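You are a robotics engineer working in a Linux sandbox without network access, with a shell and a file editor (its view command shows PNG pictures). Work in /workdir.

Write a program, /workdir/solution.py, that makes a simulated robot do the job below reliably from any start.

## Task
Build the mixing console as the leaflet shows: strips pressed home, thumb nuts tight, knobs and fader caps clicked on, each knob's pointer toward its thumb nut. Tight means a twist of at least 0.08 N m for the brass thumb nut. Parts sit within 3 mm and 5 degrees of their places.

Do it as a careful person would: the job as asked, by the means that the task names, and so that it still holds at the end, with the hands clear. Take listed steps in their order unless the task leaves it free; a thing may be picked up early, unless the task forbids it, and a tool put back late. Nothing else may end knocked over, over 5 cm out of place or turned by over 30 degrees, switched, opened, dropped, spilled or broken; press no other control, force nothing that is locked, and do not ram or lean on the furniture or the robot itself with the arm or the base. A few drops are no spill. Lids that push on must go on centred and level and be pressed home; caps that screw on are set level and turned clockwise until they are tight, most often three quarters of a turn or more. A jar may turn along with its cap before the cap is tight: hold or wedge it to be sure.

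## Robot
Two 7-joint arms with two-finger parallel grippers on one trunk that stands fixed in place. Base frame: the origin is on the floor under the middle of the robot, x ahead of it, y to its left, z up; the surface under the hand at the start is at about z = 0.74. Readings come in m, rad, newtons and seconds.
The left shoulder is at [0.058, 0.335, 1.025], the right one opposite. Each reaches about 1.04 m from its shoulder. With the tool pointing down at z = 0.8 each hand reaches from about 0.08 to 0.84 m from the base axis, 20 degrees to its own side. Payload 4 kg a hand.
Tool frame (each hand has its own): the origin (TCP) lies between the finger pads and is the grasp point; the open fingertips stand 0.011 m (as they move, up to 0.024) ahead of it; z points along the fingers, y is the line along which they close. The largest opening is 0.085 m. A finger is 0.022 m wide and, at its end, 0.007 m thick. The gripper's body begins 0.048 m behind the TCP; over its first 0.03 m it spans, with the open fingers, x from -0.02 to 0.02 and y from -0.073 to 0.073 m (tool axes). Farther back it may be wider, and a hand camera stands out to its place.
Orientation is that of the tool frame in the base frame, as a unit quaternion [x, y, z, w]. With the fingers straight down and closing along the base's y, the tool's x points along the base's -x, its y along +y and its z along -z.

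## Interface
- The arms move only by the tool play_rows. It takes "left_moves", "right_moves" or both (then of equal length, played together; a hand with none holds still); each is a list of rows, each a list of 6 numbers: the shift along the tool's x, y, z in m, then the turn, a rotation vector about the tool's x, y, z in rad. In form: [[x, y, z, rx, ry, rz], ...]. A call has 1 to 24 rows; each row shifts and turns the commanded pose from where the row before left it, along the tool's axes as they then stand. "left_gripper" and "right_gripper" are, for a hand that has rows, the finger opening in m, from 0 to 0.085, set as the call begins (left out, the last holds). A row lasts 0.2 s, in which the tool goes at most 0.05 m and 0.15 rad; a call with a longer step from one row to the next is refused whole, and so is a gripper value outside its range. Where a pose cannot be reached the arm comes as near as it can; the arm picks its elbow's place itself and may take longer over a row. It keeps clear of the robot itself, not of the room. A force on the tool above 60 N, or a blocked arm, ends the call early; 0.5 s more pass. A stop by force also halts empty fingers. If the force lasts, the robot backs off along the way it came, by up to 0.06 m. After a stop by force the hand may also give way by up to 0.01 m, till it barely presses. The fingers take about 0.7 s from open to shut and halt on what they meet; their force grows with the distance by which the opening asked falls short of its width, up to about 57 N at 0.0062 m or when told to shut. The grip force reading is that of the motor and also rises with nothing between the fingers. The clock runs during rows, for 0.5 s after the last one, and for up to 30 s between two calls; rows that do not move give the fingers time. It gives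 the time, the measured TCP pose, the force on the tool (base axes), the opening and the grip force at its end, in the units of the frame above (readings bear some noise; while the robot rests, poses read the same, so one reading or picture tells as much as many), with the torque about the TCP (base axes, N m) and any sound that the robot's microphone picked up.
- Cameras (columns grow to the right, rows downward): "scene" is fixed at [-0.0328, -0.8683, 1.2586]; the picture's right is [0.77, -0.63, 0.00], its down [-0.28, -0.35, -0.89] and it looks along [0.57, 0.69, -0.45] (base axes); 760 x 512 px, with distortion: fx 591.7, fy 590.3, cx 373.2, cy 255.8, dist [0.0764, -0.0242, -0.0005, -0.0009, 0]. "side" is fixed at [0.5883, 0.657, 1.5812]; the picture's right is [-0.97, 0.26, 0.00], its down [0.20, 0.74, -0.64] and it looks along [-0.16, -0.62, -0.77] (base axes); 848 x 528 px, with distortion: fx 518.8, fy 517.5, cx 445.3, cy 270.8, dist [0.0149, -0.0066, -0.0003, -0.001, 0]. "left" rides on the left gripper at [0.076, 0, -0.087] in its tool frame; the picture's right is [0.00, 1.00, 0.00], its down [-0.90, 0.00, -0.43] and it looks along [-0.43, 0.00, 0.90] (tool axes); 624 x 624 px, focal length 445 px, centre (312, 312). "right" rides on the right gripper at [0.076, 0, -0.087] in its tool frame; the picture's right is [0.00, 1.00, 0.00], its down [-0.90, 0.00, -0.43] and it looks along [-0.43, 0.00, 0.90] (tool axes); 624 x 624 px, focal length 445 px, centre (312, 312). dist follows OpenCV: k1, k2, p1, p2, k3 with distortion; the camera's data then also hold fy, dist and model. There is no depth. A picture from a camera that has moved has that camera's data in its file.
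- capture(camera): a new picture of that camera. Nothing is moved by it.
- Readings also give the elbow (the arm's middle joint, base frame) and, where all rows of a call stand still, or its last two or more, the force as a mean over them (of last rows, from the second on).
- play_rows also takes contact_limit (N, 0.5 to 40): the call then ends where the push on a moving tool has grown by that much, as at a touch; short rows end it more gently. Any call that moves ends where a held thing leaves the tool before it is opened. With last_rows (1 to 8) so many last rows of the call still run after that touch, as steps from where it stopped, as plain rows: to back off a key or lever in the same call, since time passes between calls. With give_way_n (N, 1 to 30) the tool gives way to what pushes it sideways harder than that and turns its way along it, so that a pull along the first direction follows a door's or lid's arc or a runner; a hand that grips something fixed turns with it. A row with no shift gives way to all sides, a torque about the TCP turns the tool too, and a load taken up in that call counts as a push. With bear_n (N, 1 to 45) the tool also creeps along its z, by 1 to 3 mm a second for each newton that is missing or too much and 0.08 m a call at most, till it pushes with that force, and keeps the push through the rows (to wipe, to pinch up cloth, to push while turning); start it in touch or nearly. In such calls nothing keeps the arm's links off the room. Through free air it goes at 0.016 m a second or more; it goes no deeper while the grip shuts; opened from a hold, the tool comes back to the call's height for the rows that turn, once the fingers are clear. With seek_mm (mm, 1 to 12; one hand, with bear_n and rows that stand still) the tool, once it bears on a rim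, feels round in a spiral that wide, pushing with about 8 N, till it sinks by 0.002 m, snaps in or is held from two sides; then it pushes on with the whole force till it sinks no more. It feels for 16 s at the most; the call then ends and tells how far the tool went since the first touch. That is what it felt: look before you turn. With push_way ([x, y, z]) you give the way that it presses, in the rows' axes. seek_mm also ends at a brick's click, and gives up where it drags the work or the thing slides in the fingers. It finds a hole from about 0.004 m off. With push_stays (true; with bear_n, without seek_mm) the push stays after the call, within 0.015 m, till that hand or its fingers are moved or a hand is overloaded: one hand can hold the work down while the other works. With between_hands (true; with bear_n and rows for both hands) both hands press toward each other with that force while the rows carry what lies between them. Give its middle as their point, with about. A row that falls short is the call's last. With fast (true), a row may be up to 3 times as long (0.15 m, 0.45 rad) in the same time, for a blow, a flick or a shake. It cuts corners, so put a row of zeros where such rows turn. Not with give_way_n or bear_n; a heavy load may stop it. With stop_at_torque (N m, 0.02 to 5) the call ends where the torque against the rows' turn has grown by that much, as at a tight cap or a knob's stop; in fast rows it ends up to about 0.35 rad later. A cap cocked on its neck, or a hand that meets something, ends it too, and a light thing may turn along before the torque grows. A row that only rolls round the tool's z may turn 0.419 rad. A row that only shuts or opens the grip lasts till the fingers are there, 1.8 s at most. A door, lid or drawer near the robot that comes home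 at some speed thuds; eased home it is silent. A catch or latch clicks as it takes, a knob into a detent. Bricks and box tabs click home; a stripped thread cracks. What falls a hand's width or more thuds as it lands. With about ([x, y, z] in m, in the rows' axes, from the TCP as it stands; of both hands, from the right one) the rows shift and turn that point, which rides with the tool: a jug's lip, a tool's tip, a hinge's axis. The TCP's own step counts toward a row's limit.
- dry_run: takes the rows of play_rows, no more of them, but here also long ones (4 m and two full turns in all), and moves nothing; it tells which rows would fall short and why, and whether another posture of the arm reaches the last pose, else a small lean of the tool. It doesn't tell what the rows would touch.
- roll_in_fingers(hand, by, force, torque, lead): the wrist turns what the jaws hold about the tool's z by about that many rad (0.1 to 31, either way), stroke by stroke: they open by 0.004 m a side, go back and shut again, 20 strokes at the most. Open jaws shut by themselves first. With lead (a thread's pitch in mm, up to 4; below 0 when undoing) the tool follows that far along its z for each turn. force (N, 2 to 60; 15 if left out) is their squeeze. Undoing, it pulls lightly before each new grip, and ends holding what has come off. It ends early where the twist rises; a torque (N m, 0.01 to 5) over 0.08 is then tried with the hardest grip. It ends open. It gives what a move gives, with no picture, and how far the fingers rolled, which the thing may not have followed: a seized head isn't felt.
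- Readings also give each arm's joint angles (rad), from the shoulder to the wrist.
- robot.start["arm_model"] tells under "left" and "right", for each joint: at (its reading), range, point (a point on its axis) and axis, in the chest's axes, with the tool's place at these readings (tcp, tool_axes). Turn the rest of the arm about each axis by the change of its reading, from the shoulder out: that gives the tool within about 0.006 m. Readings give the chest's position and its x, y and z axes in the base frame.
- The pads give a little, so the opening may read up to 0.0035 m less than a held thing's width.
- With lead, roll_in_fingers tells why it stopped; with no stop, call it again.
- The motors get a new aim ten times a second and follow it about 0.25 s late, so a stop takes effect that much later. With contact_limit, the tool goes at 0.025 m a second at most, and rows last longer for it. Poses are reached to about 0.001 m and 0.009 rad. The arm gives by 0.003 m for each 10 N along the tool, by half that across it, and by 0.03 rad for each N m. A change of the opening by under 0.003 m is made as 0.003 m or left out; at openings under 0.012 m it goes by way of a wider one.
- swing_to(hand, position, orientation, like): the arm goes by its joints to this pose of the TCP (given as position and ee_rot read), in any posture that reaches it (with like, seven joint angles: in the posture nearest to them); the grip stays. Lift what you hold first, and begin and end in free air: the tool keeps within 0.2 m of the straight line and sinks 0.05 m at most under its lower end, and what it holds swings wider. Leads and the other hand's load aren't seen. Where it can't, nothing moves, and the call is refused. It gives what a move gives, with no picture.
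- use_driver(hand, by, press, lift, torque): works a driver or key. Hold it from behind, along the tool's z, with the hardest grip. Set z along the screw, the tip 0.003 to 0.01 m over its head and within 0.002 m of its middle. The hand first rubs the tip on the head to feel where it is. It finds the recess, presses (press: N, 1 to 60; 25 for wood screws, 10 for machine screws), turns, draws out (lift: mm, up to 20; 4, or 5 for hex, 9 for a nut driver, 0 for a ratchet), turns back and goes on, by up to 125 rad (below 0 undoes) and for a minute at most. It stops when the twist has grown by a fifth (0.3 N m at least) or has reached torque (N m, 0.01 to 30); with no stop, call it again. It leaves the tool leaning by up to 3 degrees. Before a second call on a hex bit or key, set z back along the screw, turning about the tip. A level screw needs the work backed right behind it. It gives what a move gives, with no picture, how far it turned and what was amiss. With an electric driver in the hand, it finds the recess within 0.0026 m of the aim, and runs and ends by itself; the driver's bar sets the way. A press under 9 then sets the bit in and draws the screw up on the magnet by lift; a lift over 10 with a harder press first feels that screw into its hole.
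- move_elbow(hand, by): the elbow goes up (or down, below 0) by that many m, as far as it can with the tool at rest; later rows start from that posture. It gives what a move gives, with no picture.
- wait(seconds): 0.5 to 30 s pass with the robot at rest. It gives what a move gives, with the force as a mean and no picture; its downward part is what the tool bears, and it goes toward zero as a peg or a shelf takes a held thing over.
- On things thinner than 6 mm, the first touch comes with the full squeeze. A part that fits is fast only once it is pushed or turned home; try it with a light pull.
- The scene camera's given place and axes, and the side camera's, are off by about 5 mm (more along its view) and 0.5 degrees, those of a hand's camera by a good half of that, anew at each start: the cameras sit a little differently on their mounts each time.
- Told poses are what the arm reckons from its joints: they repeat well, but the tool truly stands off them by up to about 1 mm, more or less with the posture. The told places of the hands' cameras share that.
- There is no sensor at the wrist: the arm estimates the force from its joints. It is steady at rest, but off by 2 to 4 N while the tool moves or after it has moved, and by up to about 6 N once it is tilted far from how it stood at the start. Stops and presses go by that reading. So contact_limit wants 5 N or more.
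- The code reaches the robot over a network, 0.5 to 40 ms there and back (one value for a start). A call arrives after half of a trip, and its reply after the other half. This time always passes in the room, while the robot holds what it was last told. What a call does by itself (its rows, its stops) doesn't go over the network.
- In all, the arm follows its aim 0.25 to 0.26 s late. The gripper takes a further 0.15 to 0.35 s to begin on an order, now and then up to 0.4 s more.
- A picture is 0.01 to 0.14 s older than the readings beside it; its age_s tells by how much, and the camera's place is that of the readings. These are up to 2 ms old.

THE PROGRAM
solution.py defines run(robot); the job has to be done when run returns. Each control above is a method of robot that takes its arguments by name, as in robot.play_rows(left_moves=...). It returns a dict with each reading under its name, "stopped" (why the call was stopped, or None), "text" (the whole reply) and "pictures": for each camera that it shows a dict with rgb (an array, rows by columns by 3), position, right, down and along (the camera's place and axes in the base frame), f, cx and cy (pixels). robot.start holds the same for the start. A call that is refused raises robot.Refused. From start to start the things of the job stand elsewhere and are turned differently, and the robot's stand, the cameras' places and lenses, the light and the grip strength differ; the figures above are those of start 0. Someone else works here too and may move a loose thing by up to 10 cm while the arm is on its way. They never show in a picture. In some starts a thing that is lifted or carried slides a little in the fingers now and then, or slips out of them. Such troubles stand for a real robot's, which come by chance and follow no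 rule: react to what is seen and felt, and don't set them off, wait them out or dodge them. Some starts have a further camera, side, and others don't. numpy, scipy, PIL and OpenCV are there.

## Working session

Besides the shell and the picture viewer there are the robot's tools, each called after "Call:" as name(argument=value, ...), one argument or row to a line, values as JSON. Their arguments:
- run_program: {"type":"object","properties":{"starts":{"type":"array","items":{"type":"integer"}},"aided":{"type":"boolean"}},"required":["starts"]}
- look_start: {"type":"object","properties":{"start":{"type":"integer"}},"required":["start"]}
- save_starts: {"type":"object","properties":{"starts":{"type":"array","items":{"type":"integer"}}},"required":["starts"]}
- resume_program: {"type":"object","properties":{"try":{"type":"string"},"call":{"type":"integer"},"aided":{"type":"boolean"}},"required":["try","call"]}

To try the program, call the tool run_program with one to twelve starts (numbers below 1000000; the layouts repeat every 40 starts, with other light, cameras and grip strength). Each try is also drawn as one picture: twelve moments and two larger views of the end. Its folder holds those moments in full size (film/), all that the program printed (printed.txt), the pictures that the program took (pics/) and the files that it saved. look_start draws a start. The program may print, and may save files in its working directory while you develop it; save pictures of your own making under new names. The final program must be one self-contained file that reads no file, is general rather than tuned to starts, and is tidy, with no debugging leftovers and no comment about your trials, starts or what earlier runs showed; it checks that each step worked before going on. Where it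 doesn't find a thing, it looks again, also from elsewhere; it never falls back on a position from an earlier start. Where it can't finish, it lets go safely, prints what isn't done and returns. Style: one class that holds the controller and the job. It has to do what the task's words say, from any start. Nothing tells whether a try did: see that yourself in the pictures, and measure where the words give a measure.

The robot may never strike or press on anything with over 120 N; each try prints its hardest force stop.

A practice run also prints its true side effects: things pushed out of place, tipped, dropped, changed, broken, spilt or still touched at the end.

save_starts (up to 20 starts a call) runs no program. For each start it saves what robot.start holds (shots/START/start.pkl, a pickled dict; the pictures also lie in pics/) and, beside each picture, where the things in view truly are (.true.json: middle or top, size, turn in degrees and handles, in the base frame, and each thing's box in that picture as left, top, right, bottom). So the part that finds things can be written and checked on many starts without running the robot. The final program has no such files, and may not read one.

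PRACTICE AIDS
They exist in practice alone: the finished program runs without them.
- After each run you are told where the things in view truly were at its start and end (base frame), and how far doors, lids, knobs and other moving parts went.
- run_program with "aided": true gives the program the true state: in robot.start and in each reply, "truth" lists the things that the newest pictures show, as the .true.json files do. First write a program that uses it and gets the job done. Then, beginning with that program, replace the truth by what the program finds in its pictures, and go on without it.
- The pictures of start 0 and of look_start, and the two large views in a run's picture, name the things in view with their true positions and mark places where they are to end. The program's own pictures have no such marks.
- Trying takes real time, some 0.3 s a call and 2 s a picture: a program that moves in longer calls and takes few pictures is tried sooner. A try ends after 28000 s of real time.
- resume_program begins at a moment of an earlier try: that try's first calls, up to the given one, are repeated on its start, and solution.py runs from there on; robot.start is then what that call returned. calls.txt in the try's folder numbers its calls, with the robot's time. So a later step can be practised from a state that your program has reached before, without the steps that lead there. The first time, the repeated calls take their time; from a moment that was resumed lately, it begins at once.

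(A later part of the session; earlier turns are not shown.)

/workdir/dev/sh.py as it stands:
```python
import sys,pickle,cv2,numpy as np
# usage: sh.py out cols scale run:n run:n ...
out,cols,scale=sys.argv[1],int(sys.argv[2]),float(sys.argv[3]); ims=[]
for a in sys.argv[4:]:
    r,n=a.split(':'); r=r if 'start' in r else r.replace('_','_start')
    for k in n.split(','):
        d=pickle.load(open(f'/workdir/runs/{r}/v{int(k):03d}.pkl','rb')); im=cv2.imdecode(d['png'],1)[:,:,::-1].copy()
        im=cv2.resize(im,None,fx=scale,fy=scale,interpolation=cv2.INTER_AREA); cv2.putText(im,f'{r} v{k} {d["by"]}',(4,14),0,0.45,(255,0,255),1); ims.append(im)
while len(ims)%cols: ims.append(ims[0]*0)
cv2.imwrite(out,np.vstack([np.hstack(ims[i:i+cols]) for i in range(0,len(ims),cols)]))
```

```bash
cd /workdir; awk '/== bring cap red/{c++} c==2' runs/014_start7/log.txt | cut -c1-150 | head -60; echo ......; awk '/== bring cap blue/{c++} c==1' runs/014_start7/log.txt | cut -c1-150 | grep -v " n1  " | tail -42
```

```text
== bring cap red call 580 real 1445
   c581 t1295 r n16  [316.0 403.8 979.3|-109.2 t22.8] w84.8 [1.  1.1 2. ] q3 -0.3 r0.09 
   c582 PIC v117 look_at
   c583 t1301 r n24  [320.3 -578.9 997.3|132.0 t0.1] w84.8 [-1.1  3.2  2.8] q3 0.6 r-0.07 
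   c584 t1303 r n1  [319.3 -579.6 997.4|132.0 t0.1] w84.8 [-0.7  3.1  2.5] q3 0.6 r-0.08 
   c585 t1306 l n9  [599.8 499.4 1000.0|-163.2 t0.2] w85.3 [-2.  -2.   1.9] q3 0.2 r0.10 
   c586 PIC v118 look_at
   c587 t1308 l n7  [775.6 484.6 988.3|-168.2 t17.1] w85.3 [-0.2 -0.8 -0.5] q3 0.2 r0.08 
   c588 PIC v119 look_at
   c589 t1311 l n9  [750.2 191.1 979.9|168.4 t22.8] w85.3 [-0.5 -2.2 -1. ] q3 0.1 r0.06 
   c590 PIC v120 look_at
   c591 t1313 l n6  [600.1 170.4 1000.5|162.9 t0.3] w85.3 [-0.3 -2.5  0. ] q3 0.1 r0.06 
   c592 PIC v121 look_at
   c593 t1316 l n8  [349.5 169.6 1000.1|150.3 t0.2] w85.3 [-1.  -1.5  0.5] q3 -0.0 r0.01 
   c594 PIC v122 look_at
   c595 t1318 l n10  [351.5 -170.3 1001.2|120.3 t0.3] w85.3 [-2.7 -2.   0. ] q3 -0.2 r-0.07 
   c596 PIC v123 look_at
 pick cap [495.9 -190.5 740.0|30.0 t0.0] left tool [495.9 -190.5 768.3|120.0 t0.0] rest None
   c597 t1321 l n7  [497.0 -190.6 838.8|119.7 t0.3] w26.0 [-1.7 -2.   0. ] q3 -0.2 r0.12 
   c598 PIC v124 examine
      fit cap [ -0.2   0.2  -0.    0.   -0.  -48.7] 62 0.37
   c599 t1323 l n2  [493.9 -190.1 812.7|117.6 t0.4] w26.0 [-2.1 -1.9 -1.5] q3 -0.2 r0.15 
   c600 t1324 l n1  [494.4 -190.6 790.6|117.1 t0.3] w26.0 [-0.6 -0.4 -0.3] q3 -0.2 r0.15 
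   c601 t1324 l n1  [495.2 -191.9 790.6|117.1 t0.5] w26.0 [-1.4 -2.6  1. ] q3 -0.2 r0.16 
   c602 t1325 l n1  [494.9 -190.3 790.4|117.3 t0.2] w26.0 [-1.1 -2.9 -1.8] q3 -0.2 r0.15 
   c603 t1327 l n6 L [494.3 -190.0 767.4|117.3 t0.2] w26.0 [ 0.  -3.  -0.2] q3 -0.2 r0.15 
   c604 t1328 l n1  [494.3 -190.3 768.7|117.3 t0.2] w15.9 [ 0.1 -3.2  0.3] q3 -0.2 r0.15 
   c605 t1329 l n1  [493.0 -190.3 787.8|117.3 t0.2] w15.9 [ 0.9 -1.8 -0.9] q3 -0.2 r0.15 
   c606 t1333 l n18  [418.4 145.6 864.0|2.2 t0.4] w15.9 [-0.4 -2.4 -0.6] q3 -0.7 r2.12 
   c607 t1335 l n5 L [417.5 145.1 838.2|2.2 t0.3] w15.9 [ 0.2 -2.3  0.5] q3 -0.7 r2.08 
   c608 PIC v125 aim
      fit console [ 0.   0.5 -0.1  0.  -0.   4.1] 464 0.66
      fit cap [ 1.  -0.7 -0.   0.   0.  -2.2] 28 0.34
      fit strip [ 0.2  0.   0.  -0.   0.   0.3] 76 0.70
  aim ('[418.5 146.6 823.6|2.3 t0.0]', 'held', '[1.5 -0.7 28.7|89.9 t0.0]')
   c609 t1336 l n1  [418.6 147.3 836.3|2.2 t0.3] w15.9 [-0.2 -3.  -0.6] q3 -0.7 r2.08 
   c610 t1337 l n1  [418.8 146.3 834.8|2.2 t0.5] w15.9 [-0.4 -1.8 -1.8] q3 -0.7 r2.09 
   c611 t1338 l n1  [418.5 146.4 835.7|2.2 t0.2] w15.9 [-2.  -2.2 -1.4] q3 -0.7 r2.08 
   c612 t1339 l n4 L [418.7 146.6 832.7|2.6 t0.3] w15.9 [-1.1 -0.8 -0.4] q3 -0.7 r2.07 ['stopped in row 3 (left hand): the force on the tool changed b
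   c613 PIC v126 aim
      fit console [ 0.2  0.2  0.1 -0.  -0.   0.2] 401 0.64
      fit cap [ 1.   0.1  0.  -0.  -0.   0.8] 29 0.32
      fit strip [ 0.1  0.   0.  -0.   0.   0.2] 76 0.72
  aim ('[419.6 146.7 824.1|2.4 t0.0]', 'held', '[2.4 -0.6 29.1|89.9 t0.0]')
   c614 t1341 l n1  [418.8 146.4 835.8|2.6 t0.2] w15.9 [ 0.2 -2.8 -2.1] q3 -0.7 r2.07 
   c615 t1342 l n1  [419.4 147.1 835.4|2.2 t0.4] w15.9 [-0.3 -1.8 -0.8] q3 -0.7 r2.08 
   c616 t1342 l n1  [419.6 146.6 835.4|2.2 t0.2] w15.9 [-1.8 -2.2 -0.3] q3 -0.7 r2.08 
   c617 t1343 l n1  [419.3 146.1 836.5|2.6 t0.5] w15.9 [-0.7 -1.2 -1.8] q3 -0.7 r2.08 
   c618 t1344 l n4 L [419.4 146.5 832.7|2.6 t0.3] w15.9 [ 0.1 -0.7  0.4] q3 -0.7 r2.07 ['stopped in row 4 (left hand): the force on the tool changed b
   c619 PIC v127 aim
      fit console [-0.1 -0.   0.  -0.  -0.   0.2] 403 0.62
      fit cap [ 0.5  0.1 -0.   0.   0.  -0.8] 19 0.21
      fit strip [ 0.   0.   0.  -0.   0.   0.2] 66 0.61
  aim ('[419.9 146.6 824.0|2.3 t0.0]', 'held', '[2.9 -0.5 29.0|89.9 t0.0]')
   c620 t1346 l n1  [419.8 146.2 835.8|2.6 t0.4] w15.9 [ 0.1  0.8 -0.8] q3 -0.7 r2.07 
   c621 t1347 l n1  [420.1 146.0 835.8|2.2 t0.2] w15.9 [-1.1 -1.3 -1.3] q3 -0.7 r2.08 
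   c622 t1348 l n4 L [420.0 146.1 832.7|2.2 t0.2] w15.9 [-0.7 -2.  -1. ] q3 -0.7 r2.07 ['stopped in row 3 (left hand): the force on the tool changed b
   c623 PIC v128 aim
      fit console [ 0.  -0.1 -0.   0.  -0.  -0.3] 404 0.62
      fit cap [-1.4 -0.3 -0.  -0.  -0.  -0.5] 28 0.29
......
      fit cap [-0.3 -0.   0.  -0.   0.   2.7] 98 0.98
   c881 t1670 l n6 L [422.2 393.1 770.4|-160.0 t22.1] w24.0 [-2.5 -1.9  0.5] q3 -0.5 r-0.49 ['stopped in row 6 (left hand): the force on the tool chan
 pick cap [416.0 391.1 740.0|20.0 t0.0] left tool [416.0 391.1 768.3|-70.0 t0.0] rest None
   c884 t1676 l n15  [416.4 390.6 837.8|-70.2 t0.3] w26.0 [ 0.6 -1.7  2.3] q3 -0.1 r-1.84 
   c885 PIC v194 examine
      fit cap [ -0.1  -0.2  -0.    0.    0.  -10. ] 163 0.98
   c886 t1677 l n2  [415.9 391.8 813.6|-69.8 t0.3] w26.0 [-1.2 -3.2  0.3] q3 -0.1 r-1.86 
   c890 t1681 l n6 L [415.8 390.9 768.4|-69.9 t0.3] w26.0 [ 0.4 -1.6  1.1] q3 -0.1 r-1.87 
   c893 t1688 l n17  [423.3 19.6 862.5|-177.3 t0.2] w14.0 [-0.9 -2.5 -0.6] q3 -0.6 r-1.16 
   c894 t1689 l n4 L [421.7 19.1 838.7|-177.3 t0.2] w14.0 [-1.8 -5.2 -1.8] q3 -0.6 r-1.19 
   c895 PIC v195 aim
      fit console [-0.2 -0.2 -0.3 -0.  -0.  -0.3] 989 0.68
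      fit cap [-1.5  0.1 -0.  -0.   0.   0.5] 62 0.94
      fit strip [-0.   0.   0.  -0.   0.   0.7] 250 0.95
  aim ('[423.2 19.7 823.6|-177.4 t0.0]', 'held', '[-1.6 0.1 28.4|-90.0 t0.0]')
   c899 t1694 l n4 L [423.0 19.4 830.5|-177.6 t0.1] w14.0 [-0.5 -1.8 -2.3] q3 -0.6 r-1.18 ['heard: pop', 'stopped in row 4 (left hand): the force on t
   c900 PIC v196 aim
      fit console [ 0.3 -0.2  0.5 -0.  -0.   1.7] 882 0.66
      fit cap [ 1.2  0.2 -0.   0.   0.  -0.8] 55 1.00
      fit strip [-0.1  0.   0.  -0.   0.   0.4] 226 0.92
  aim ('[422.3 19.6 822.3|-177.4 t0.0]', 'held', '[-0.4 0.3 26.6|-90.0 t0.0]')
   c905 t1698 l n4 L [421.4 19.1 833.4|-177.4 t0.2] w14.0 [-1.  -2.5  1.9] q3 -0.6 r-1.18 ['stopped in row 3 (left hand): the force on the tool change
   c906 PIC v197 aim
      fit console [-0.   0.3  0.2 -0.  -0.  -0.1] 915 0.67
      fit cap [-1.6 -0.2 -0.   0.   0.  -1.8] 47 0.87
      fit strip [-0.1 -0.1  0.  -0.   0.   2.2] 224 0.89
  aim ('[423.8 19.5 824.9|-177.4 t0.0]', 'held', '[-2.0 0.1 29.0|-90.1 t0.0]')
   c911 t1704 l n4 L [423.8 18.7 832.5|-177.2 t0.4] w14.0 [-1.4 -1.8  1.6] q3 -0.6 r-1.18 ['stopped in row 4 (left hand): the force on the tool change
   c912 PIC v198 aim
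      fit console [ 0.  -0.3  0.2 -0.  -0.  -0.3] 898 0.66
      fit cap [ 0.2  0.1 -0.   0.   0.  -0.1] 52 1.00
      fit strip [-0.  -0.   0.   0.   0.   2.4] 214 0.86
  aim ('[423.7 19.4 824.0|-177.4 t0.0]', 'held', '[-1.8 0.3 27.9|-90.1 t0.0]')
   c917 t1709 l n4 L [424.1 18.9 832.0|-177.3 t0.3] w14.0 [-0.7 -2.4 -0.3] q3 -0.6 r-1.17 ['stopped in row 4 (left hand): the force on the tool change
   c918 PIC v199 aim
      fit console [-0.  -0.1 -0.1 -0.  -0.   1.2] 869 0.65
      fit cap [ 0.7 -0.  -0.   0.   0.  -0.9] 53 1.00
      fit strip [ 0.1 -0.   0.   0.   0.   1.8] 212 0.87
  aim ('[423.2 19.3 823.2|-177.4 t0.0]', 'held', '[-1.1 0.3 27.2|-90.2 t0.0]')
   c923 t1715 l n4 L [422.7 19.6 826.0|-177.3 t0.3] w14.0 [ 1.4 -3.1  1.2] q3 -0.6 r-1.18 ['stopped in row 4 (left hand): the force on the tool change
   c930 PIC v200 fit
   c931 t1724 l n16  [321.2 579.7 1001.4|-72.0 t0.2] w22.0 [-2.2 -2.   0.3] q3 -0.0 r-1.13 
```

```bash
cd /workdir; python3 dev/sh.py dev/m.png 3 0.8 014_0:119,121 014_23:139,141 014_7:186,187; grep -h HELD runs/016_start*/log.txt
```

```text
HELD lifted [-1.2 0.7 28.5|-89.8 t0.0]
HELD high [-1.2 0.4 28.5|-89.9 t0.0]
HELD over 60 [-1.4 -0.0 28.5|-90.0 t0.0]
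HELD over 0.030 [-1.3 0.6 28.5|-89.8 t0.0]
HELD over 0.020 [-1.2 0.5 28.5|-89.9 t0.0]
HELD over 0.015 [-1.2 0.5 28.5|-89.9 t0.0]
HELD up again [-1.2 0.6 28.5|-89.8 t0.0]
HELD lifted [-0.1 0.4 27.8|90.1 t0.0]
HELD high [-0.2 0.3 27.8|90.1 t0.0]
HELD over 60 [-0.8 0.2 27.8|90.1 t0.0]
HELD over 0.030 [-0.3 0.3 27.8|90.1 t0.0]
HELD over 0.020 [-0.5 0.2 27.8|90.0 t0.0]
HELD over 0.015 [-0.3 0.1 27.8|90.0 t0.0]
HELD up again [-0.4 0.5 27.8|90.1 t0.0]
HELD lifted [-0.4 -0.1 28.3|89.9 t0.0]
HELD high [-0.7 -0.5 28.3|89.9 t0.0]
HELD over 60 [-0.5 0.3 28.3|90.1 t0.0]
HELD over 0.030 [-0.3 0.1 28.3|90.0 t0.0]
HELD over 0.020 [-0.6 0.5 28.3|90.1 t0.0]
HELD over 0.015 [-0.8 0.3 28.3|90.1 t0.0]
HELD up again [-0.9 0.5 28.3|90.1 t0.0]
HELD lifted [-0.1 0.8 28.6|-89.8 t0.0]
HELD high [0.0 0.9 28.6|-89.7 t0.0]
HELD over 60 [0.3 0.5 28.6|-89.9 t0.0]
HELD over 0.030 [-0.6 0.9 28.6|-89.8 t0.0]
HELD over 0.020 [-1.5 0.1 28.6|-90.0 t0.0]
HELD over 0.015 [-1.8 0.1 28.6|-90.0 t0.0]
HELD up again [-1.6 0.1 28.6|-90.0 t0.0]
```

View /workdir/dev/m.png

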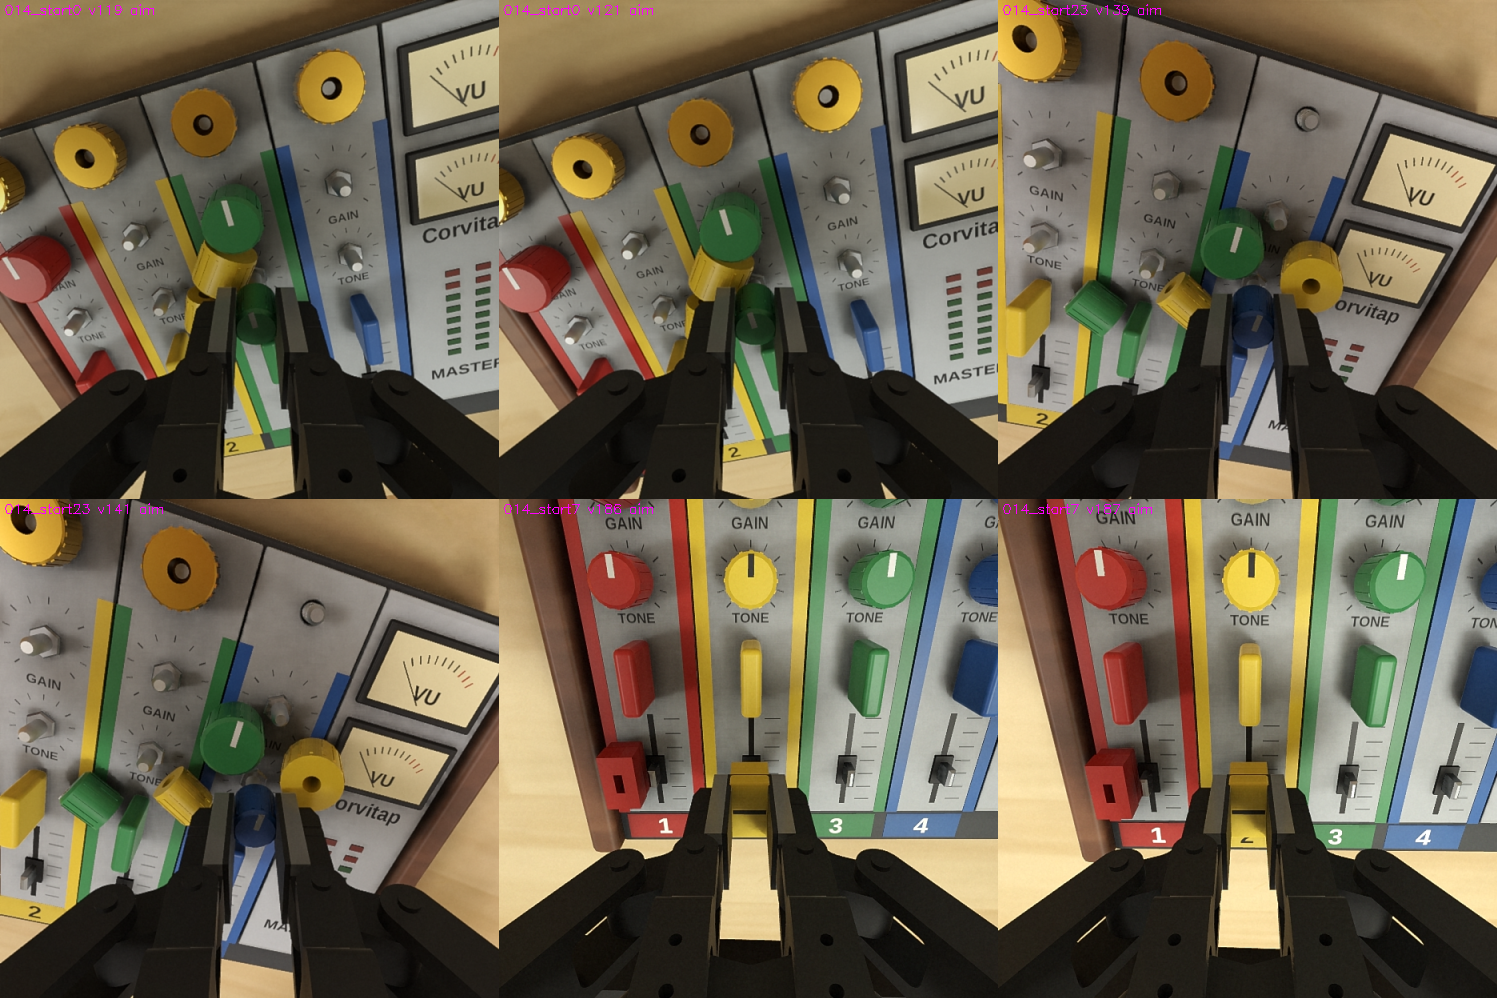

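```bash
cd /workdir; grep -n "seek_mm\|bear_n\|give_way" dev/*.py runs/*/solution.py | cut -c1-220 | head -20; grep -h "pop" runs/*/log.txt | cut -c1-200 | head; grep -l "seek\|spiral\|felt" runs/*/printed.txt
```

```text
dev/exp_phys3.py:54:    brief(b,b.still(h,3,bear_n=10,seek_mm=5),h,'seek',P)
dev/exp_phys3.py:64:    brief(b,b.still(h,3,bear_n=10,seek_mm=5),h,'seek',P)
runs/006_start0/solution.py:102:        extra(b.still(h,8,bear_n=F))
runs/006_start0/solution.py:129:        extra(b.still(h,8,bear_n=F))
runs/006_start0/solution.py:143:        extra(b.still(h,8,bear_n=F))
runs/007_start0/solution.py:113:        extra(b.still(h,8,bear_n=F))
runs/007_start0/solution.py:132:        extra(b.still(h,8,bear_n=F),h)
runs/012_start0/solution.py:142:    brief(b,b.still(h,3,bear_n=10,seek_mm=5),h,'seek',P)
runs/012_start0/solution.py:152:    brief(b,b.still(h,3,bear_n=10,seek_mm=5),h,'seek',P)
   c899 t1694 l n4 L [423.0 19.4 830.5|-177.6 t0.1] w14.0 [-0.5 -1.8 -2.3] q3 -0.6 r-1.18 ['heard: pop', 'stopped in row 4 (left hand): the force on the tool changed by as much as was asked; the comma
runs/012_start0/printed.txt
```

```bash
cd /workdir; sed -n 40,75p dev/exp_phys3.py; cut -c1-330 runs/012_start0/printed.txt | tail -50
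```

```text
    R=down(np.radians(180.74)); b.still(h,1,0.0)
    touch(b,h,'cheek',C-0.119*cx+0.085*cy+0.088*Z,R)
    touch(b,h,'deck',C-0.027*cx-0.09*cy+0.074*Z,R)
    touch(b,h,'plate',S+0.06*cy+0.067*Z,down(np.radians(90.74)))
    touch(b,h,'tab',S-0.023*cy+0.089*Z,R)
    touch(b,h,'lever',S-0.067*cy+0.076*Z,R)
    touch(b,h,'shaft',S+0.009*cy+0.078*Z,R)
    touch(b,h,'table',np.array([0.4,-0.27,0.764]),R)
    pick2(b,h,[0.556,-0.335],down(np.radians(135)))
    b.still(h,1,0.04)
    pick2(b,h,[0.728,-0.361],down(np.radians(135)))
    P=S+0.076*cy+(0.043+0.028)*Z; R=down(np.radians(90.74))
    b.goto(h,P+0.06*Z,R); b.goto(h,P+0.025*Z,R,hold=2); b.snap(h,'n1')
    offsets(b,h,'nut',P,R,0.017,[(0,0),(1,0),(-1,0),(0,1),(0,-1),(2,0),(-2,0),(0,2),(0,-2),(2,2)]); b.snap(h,'n2')
    brief(b,b.still(h,3,bear_n=10,seek_mm=5),h,'seek',P)
    for k in range(4):
        o=b.call('roll_in_fingers',hand=h,by=12.0,force=20,torque=0.15,lead=1.0); brief(b,o,h,'roll',P); b.snap(h,'n3_%d'%k)
        if 'stopped' in o['text']: break
    p,R=b.pose(h); b.goto(h,p+0.07*Z,R); b.snap(h,'n4')
    # large yellow knob is not for these strips; use red cap and small blue knob
    pick2(b,h,[0.4123,-0.3737],down(np.radians(67)))
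    P=S-0.067*cy+(0.043+0.030)*Z; R=down(np.radians(180.74))
    b.swing(h,P+0.06*Z,R); b.goto(h,P+0.025*Z,R,hold=2); b.snap(h,'c1')
    offsets(b,h,'cap',P,R,0.014,[(2,2)])
    brief(b,b.still(h,3,bear_n=10,seek_mm=5),h,'seek',P)
    brief(b,b.still(h,1,0.026),h,'open',P); brief(b,b.goto(h,P+0.04*Z,R),h,'up',P); b.snap(h,'c2')
    b.still(h,1,0.0); Q=S-0.067*cy+0.085*Z
    brief(b,b.goto(h,Q+0.01*Z,R),h,'over',Q); brief(b,b.goto(h,Q-0.006*Z,R,step=0.002,contact_limit=6),h,'top',Q); press(b,h,Q)
    b.goto(h,P+0.05*Z,R,grip=0.04); b.snap(h,'c3')
    # slide the console by a divider
    Q=C-0.027*cx-0.0*cy+0.062*Z; b.goto(h,Q+0.07*Z,R,grip=0.025); b.goto(h,Q,R,step=0.02); brief(b,b.still(h,1,0.0),h,'divider',Q); b.snap(h,'d0')
    for k in range(1,5): brief(b,b.goto(h,Q-0.01*k*cy,R,step=0.005),h,'drag',Q)
    brief(b,b.still(h,1,0.025),h,'open',Q); p,R=b.pose(h); b.goto(h,p+0.1*Z,R); b.snap(h,'d1')
## touch plate 0.0533 True
## touch tab 0.0754 True
## touch lever 0.0632 True
## touch shaft 0.0654 True
## touch table 0.0002 True
    ik [-0.139  0.607 -0.2    1.566  0.137  0.983 -0.888]
## grip [ 0.3 -0.5  0.8] F [-1.5 -0.8  0.3] Mz 0.11 w 0.0198 q7 -0.901 t 180.6 []
    ik [-0.109  1.028 -0.2    0.704  0.173  1.421 -0.807]
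## grip [0.1 0.6 0.4] F [ 0.2  0.7 -0.2] Mz 0.04 w 0.0198 q7 -0.812 t 189.3 []
## nut 0 0 [-0.4 -0.2 10.8] F [ 0.7 -0.6  0.1] Mz 0.24 w 0.0198 q7 -2.046 t 200.8 ['stopped in row 7 ( the force on the tool']
## nut 1 0 [ 0.2  0.6 11.7] F [-0.1  0.6 -1.7] Mz -0.01 w 0.0198 q7 -2.042 t 204.1 ['stopped in row 6 ( the force on the tool']
## nut -1 0 [-0.8 -0.4 11.3] F [0.  0.1 0.2] Mz 0.22 w 0.0198 q7 -2.04 t 208.8 ['stopped in row 7 ( the force on the tool']
## nut 0 1 [ 0.2  0.1 10.3] F [-0.2 -1.3 -0.4] Mz 0.17 w 0.0198 q7 -2.04 t 214.2 ['stopped in row 7 ( the force on the tool']
## nut 0 -1 [ 0.2 -0.5  6.9] F [ 0.7  0.4 -0.8] Mz 0.21 w 0.0198 q7 -2.049 t 219.5 ['stopped in row 7 ( the force on the tool']
## nut 2 0 [ 2.3 -0.2 11.3] F [ 0.3 -0.5 -0.1] Mz 0.06 w 0.0198 q7 -2.039 t 225.6 ['stopped in row 7 ( the force on the tool']
## nut -2 0 [-1.8  0.6 11.5] F [0.3 0.7 1.5] Mz 0.22 w 0.0198 q7 -2.047 t 231.9 ['stopped in row 6 ( the force on the tool']
## nut 0 2 [-0.6  1.6 11.4] F [-0.8 -0.4  1.7] Mz 0.3 w 0.0198 q7 -2.042 t 237.9 ['stopped in row 6 ( the force on the tool']
## nut 0 -2 [-0.  -0.7  6.7] F [ 0.9  2.3 -0.2] Mz 0.13 w 0.0198 q7 -2.042 t 241.6 ['stopped in row 7 ( the force on the tool']
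## nut 2 2 [ 1.8  2.  11.4] F [-0.6 -0.1  0.5] Mz 0.15 w 0.0198 q7 -2.037 t 245.5 ['stopped in row 7 ( the force on the tool']
## seek [-1.1 -2.2  6.3] F [ 0.6 -0.5  1. ] Mz 0.13 w 0.0198 q7 -2.044 t 255.0 ['the right tool went since the first touch: [-0.004, 0.0029, -0.0048]', 'stopped in row 3 ( it sank and bears aga']
## roll [-1.4 -2.1  5.6] F [ 0.3 -0.5  0. ] Mz -0.07 w 0.0307 q7 -1.457 t 312.2 ['fingers rolled: 12.008', 'strokes: 5']
## roll [-1.6 -2.1  4.1] F [ 0.1  0.1 -1. ] Mz 0.33 w 0.0307 q7 -0.906 t 370.1 ['fingers rolled: 12.008', 'strokes: 5']
## roll [-1.5 -1.1  2.6] F [-0.1 -1.1 -0.3] Mz 0.21 w 0.0307 q7 -0.365 t 428.5 ['fingers rolled: 12.008', 'strokes: 6']
## roll [-1.3 -1.3  2.4] F [-0.5 -0.5  0.5] Mz 0.06 w 0.0307 q7 -1.009 t 444.2 ['fingers rolled: 1.536', 'strokes: 3', 'stopped: the twist at the wrist rose to the torque asked for']
    ik [-0.285  0.34  -0.2    2.036  0.095  0.774 -1.944]
## grip [ 0.1  0.1 -0.1] F [ 1.   0.1 -1.2] Mz 0.09 w 0.0141 q7 -2.0 t 453.6 []
    ik [ 0.501  0.767 -0.2    1.269  0.154  1.12  -0.7  ]
## cap 2 2 [2.  2.7 8.1] F [ 1.3 -0.   1.1] Mz 0.2 w 0.0141 q7 -0.703 t 464.7 ['stopped in row 7 ( the force on the tool']
## seek [15.   1.2 -1.4] F [ 1.2 -0.6  0.4] Mz 0.02 w 0.0141 q7 -0.661 t 482.6 ['the right tool went since the first touch: [-0.0017, -0.013, -0.0094]', 'stopped in row 3 ( it sank and bears aga']
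## open [16.4  0.9 -2.2] F [ 3.1  1.1 -1.2] Mz 0.03 w 0.0259 q7 -0.661 t 483.6 []
## up [-1.5  0.4 40.3] F [ 0.1 -0.5 -1.6] Mz 0.01 w 0.0259 q7 -0.693 t 484.6 []
## over [-0.2 -0.5  9.4] F [ 1.  -0.7  0.2] Mz 0.03 w 0.0 q7 -0.703 t 486.4 []
## top [-0.2  0.2 -5.5] F [ 1.   0.8 -0.8] Mz 0.28 w 0.0 q7 -0.696 t 488.5 []
## press [-0.1  0.3 -7.7] F [-0.3  0.8  0.6] Mz 0.25 w 0.0 q7 -0.696 t 489.2 []
## press [-1.1  0.2 -7.5] F [ 0.9 -0.3  6.1] Mz 0.27 w 0.0 q7 -0.698 t 489.9 []
## press [-1.5  0.3 -7.7] F [ 0.3 -1.1 10.3] Mz 0.29 w 0.0 q7 -0.698 t 490.6 []
## press [-1.5  0.6 -7.7] F [ 0.7 -1.3 14.8] Mz 0.26 w 0.0 q7 -0.698 t 491.3 []
## press [-1.8  1.4 -7.6] F [ 1.9 -1.6 19.4] Mz 0.26 w 0.0 q7 -0.7 t 492.0 []
## press [-3.   1.5 -7.9] F [-0.  -2.3 24.6] Mz 0.1 w 0.0 q7 -0.702 t 492.7 []
## press [-3.1  1.7 -7.9] F [ 1.6 -4.9 29.6] Mz 0.07 w 0.0 q7 -0.702 t 493.4 []
## press [-3.3  1.9 -8. ] F [ 1.3 -5.1 33.8] Mz 0.07 w 0.0 q7 -0.702 t 494.1 []
## press [-4.   2.3 -8.2] F [ 1.3 -5.9 37.8] Mz 0.07 w 0.0 q7 -0.702 t 494.9 []
## press [ -9.6   2.6 -13.6] F [-6.4 -3.8 32.5] Mz 0.12 w 0.0 q7 -0.703 t 495.6 []
## unload [-1.   0.3 -5.7] F [-1.8  0.2 -0.4] Mz -0.04 w 0.0 q7 -0.696 t 497.0 ['heard: pop']
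## divider [-0.  -0.4 -0.3] F [1.1 0.7 0.9] Mz 0.53 w 0.007 q7 -0.543 t 503.2 []
## drag [ 0.1 -0.6 -0.3] F [-1.9 18.2  0.4] Mz 0.78 w 0.007 q7 -0.545 t 504.1 []
## drag [  1.2 -19.9  -0.5] F [-0.8 15.6 -1.9] Mz 0.82 w 0.007 q7 -0.571 t 505.4 []
## drag [  1.  -30.4  -0.6] F [ 1.5 14.8 -2.9] Mz 0.63 w 0.007 q7 -0.574 t 506.5 []
## drag [  0.4 -40.2  -0.3] F [ 0.2 14.  -3. ] Mz 0.74 w 0.007 q7 -0.592 t 507.4 []
## open [  0.4 -40.3  -0.2] F [-1.1 -0.3  0.6] Mz 0.03 w 0.025 q7 -0.588 t 508.9 []
```

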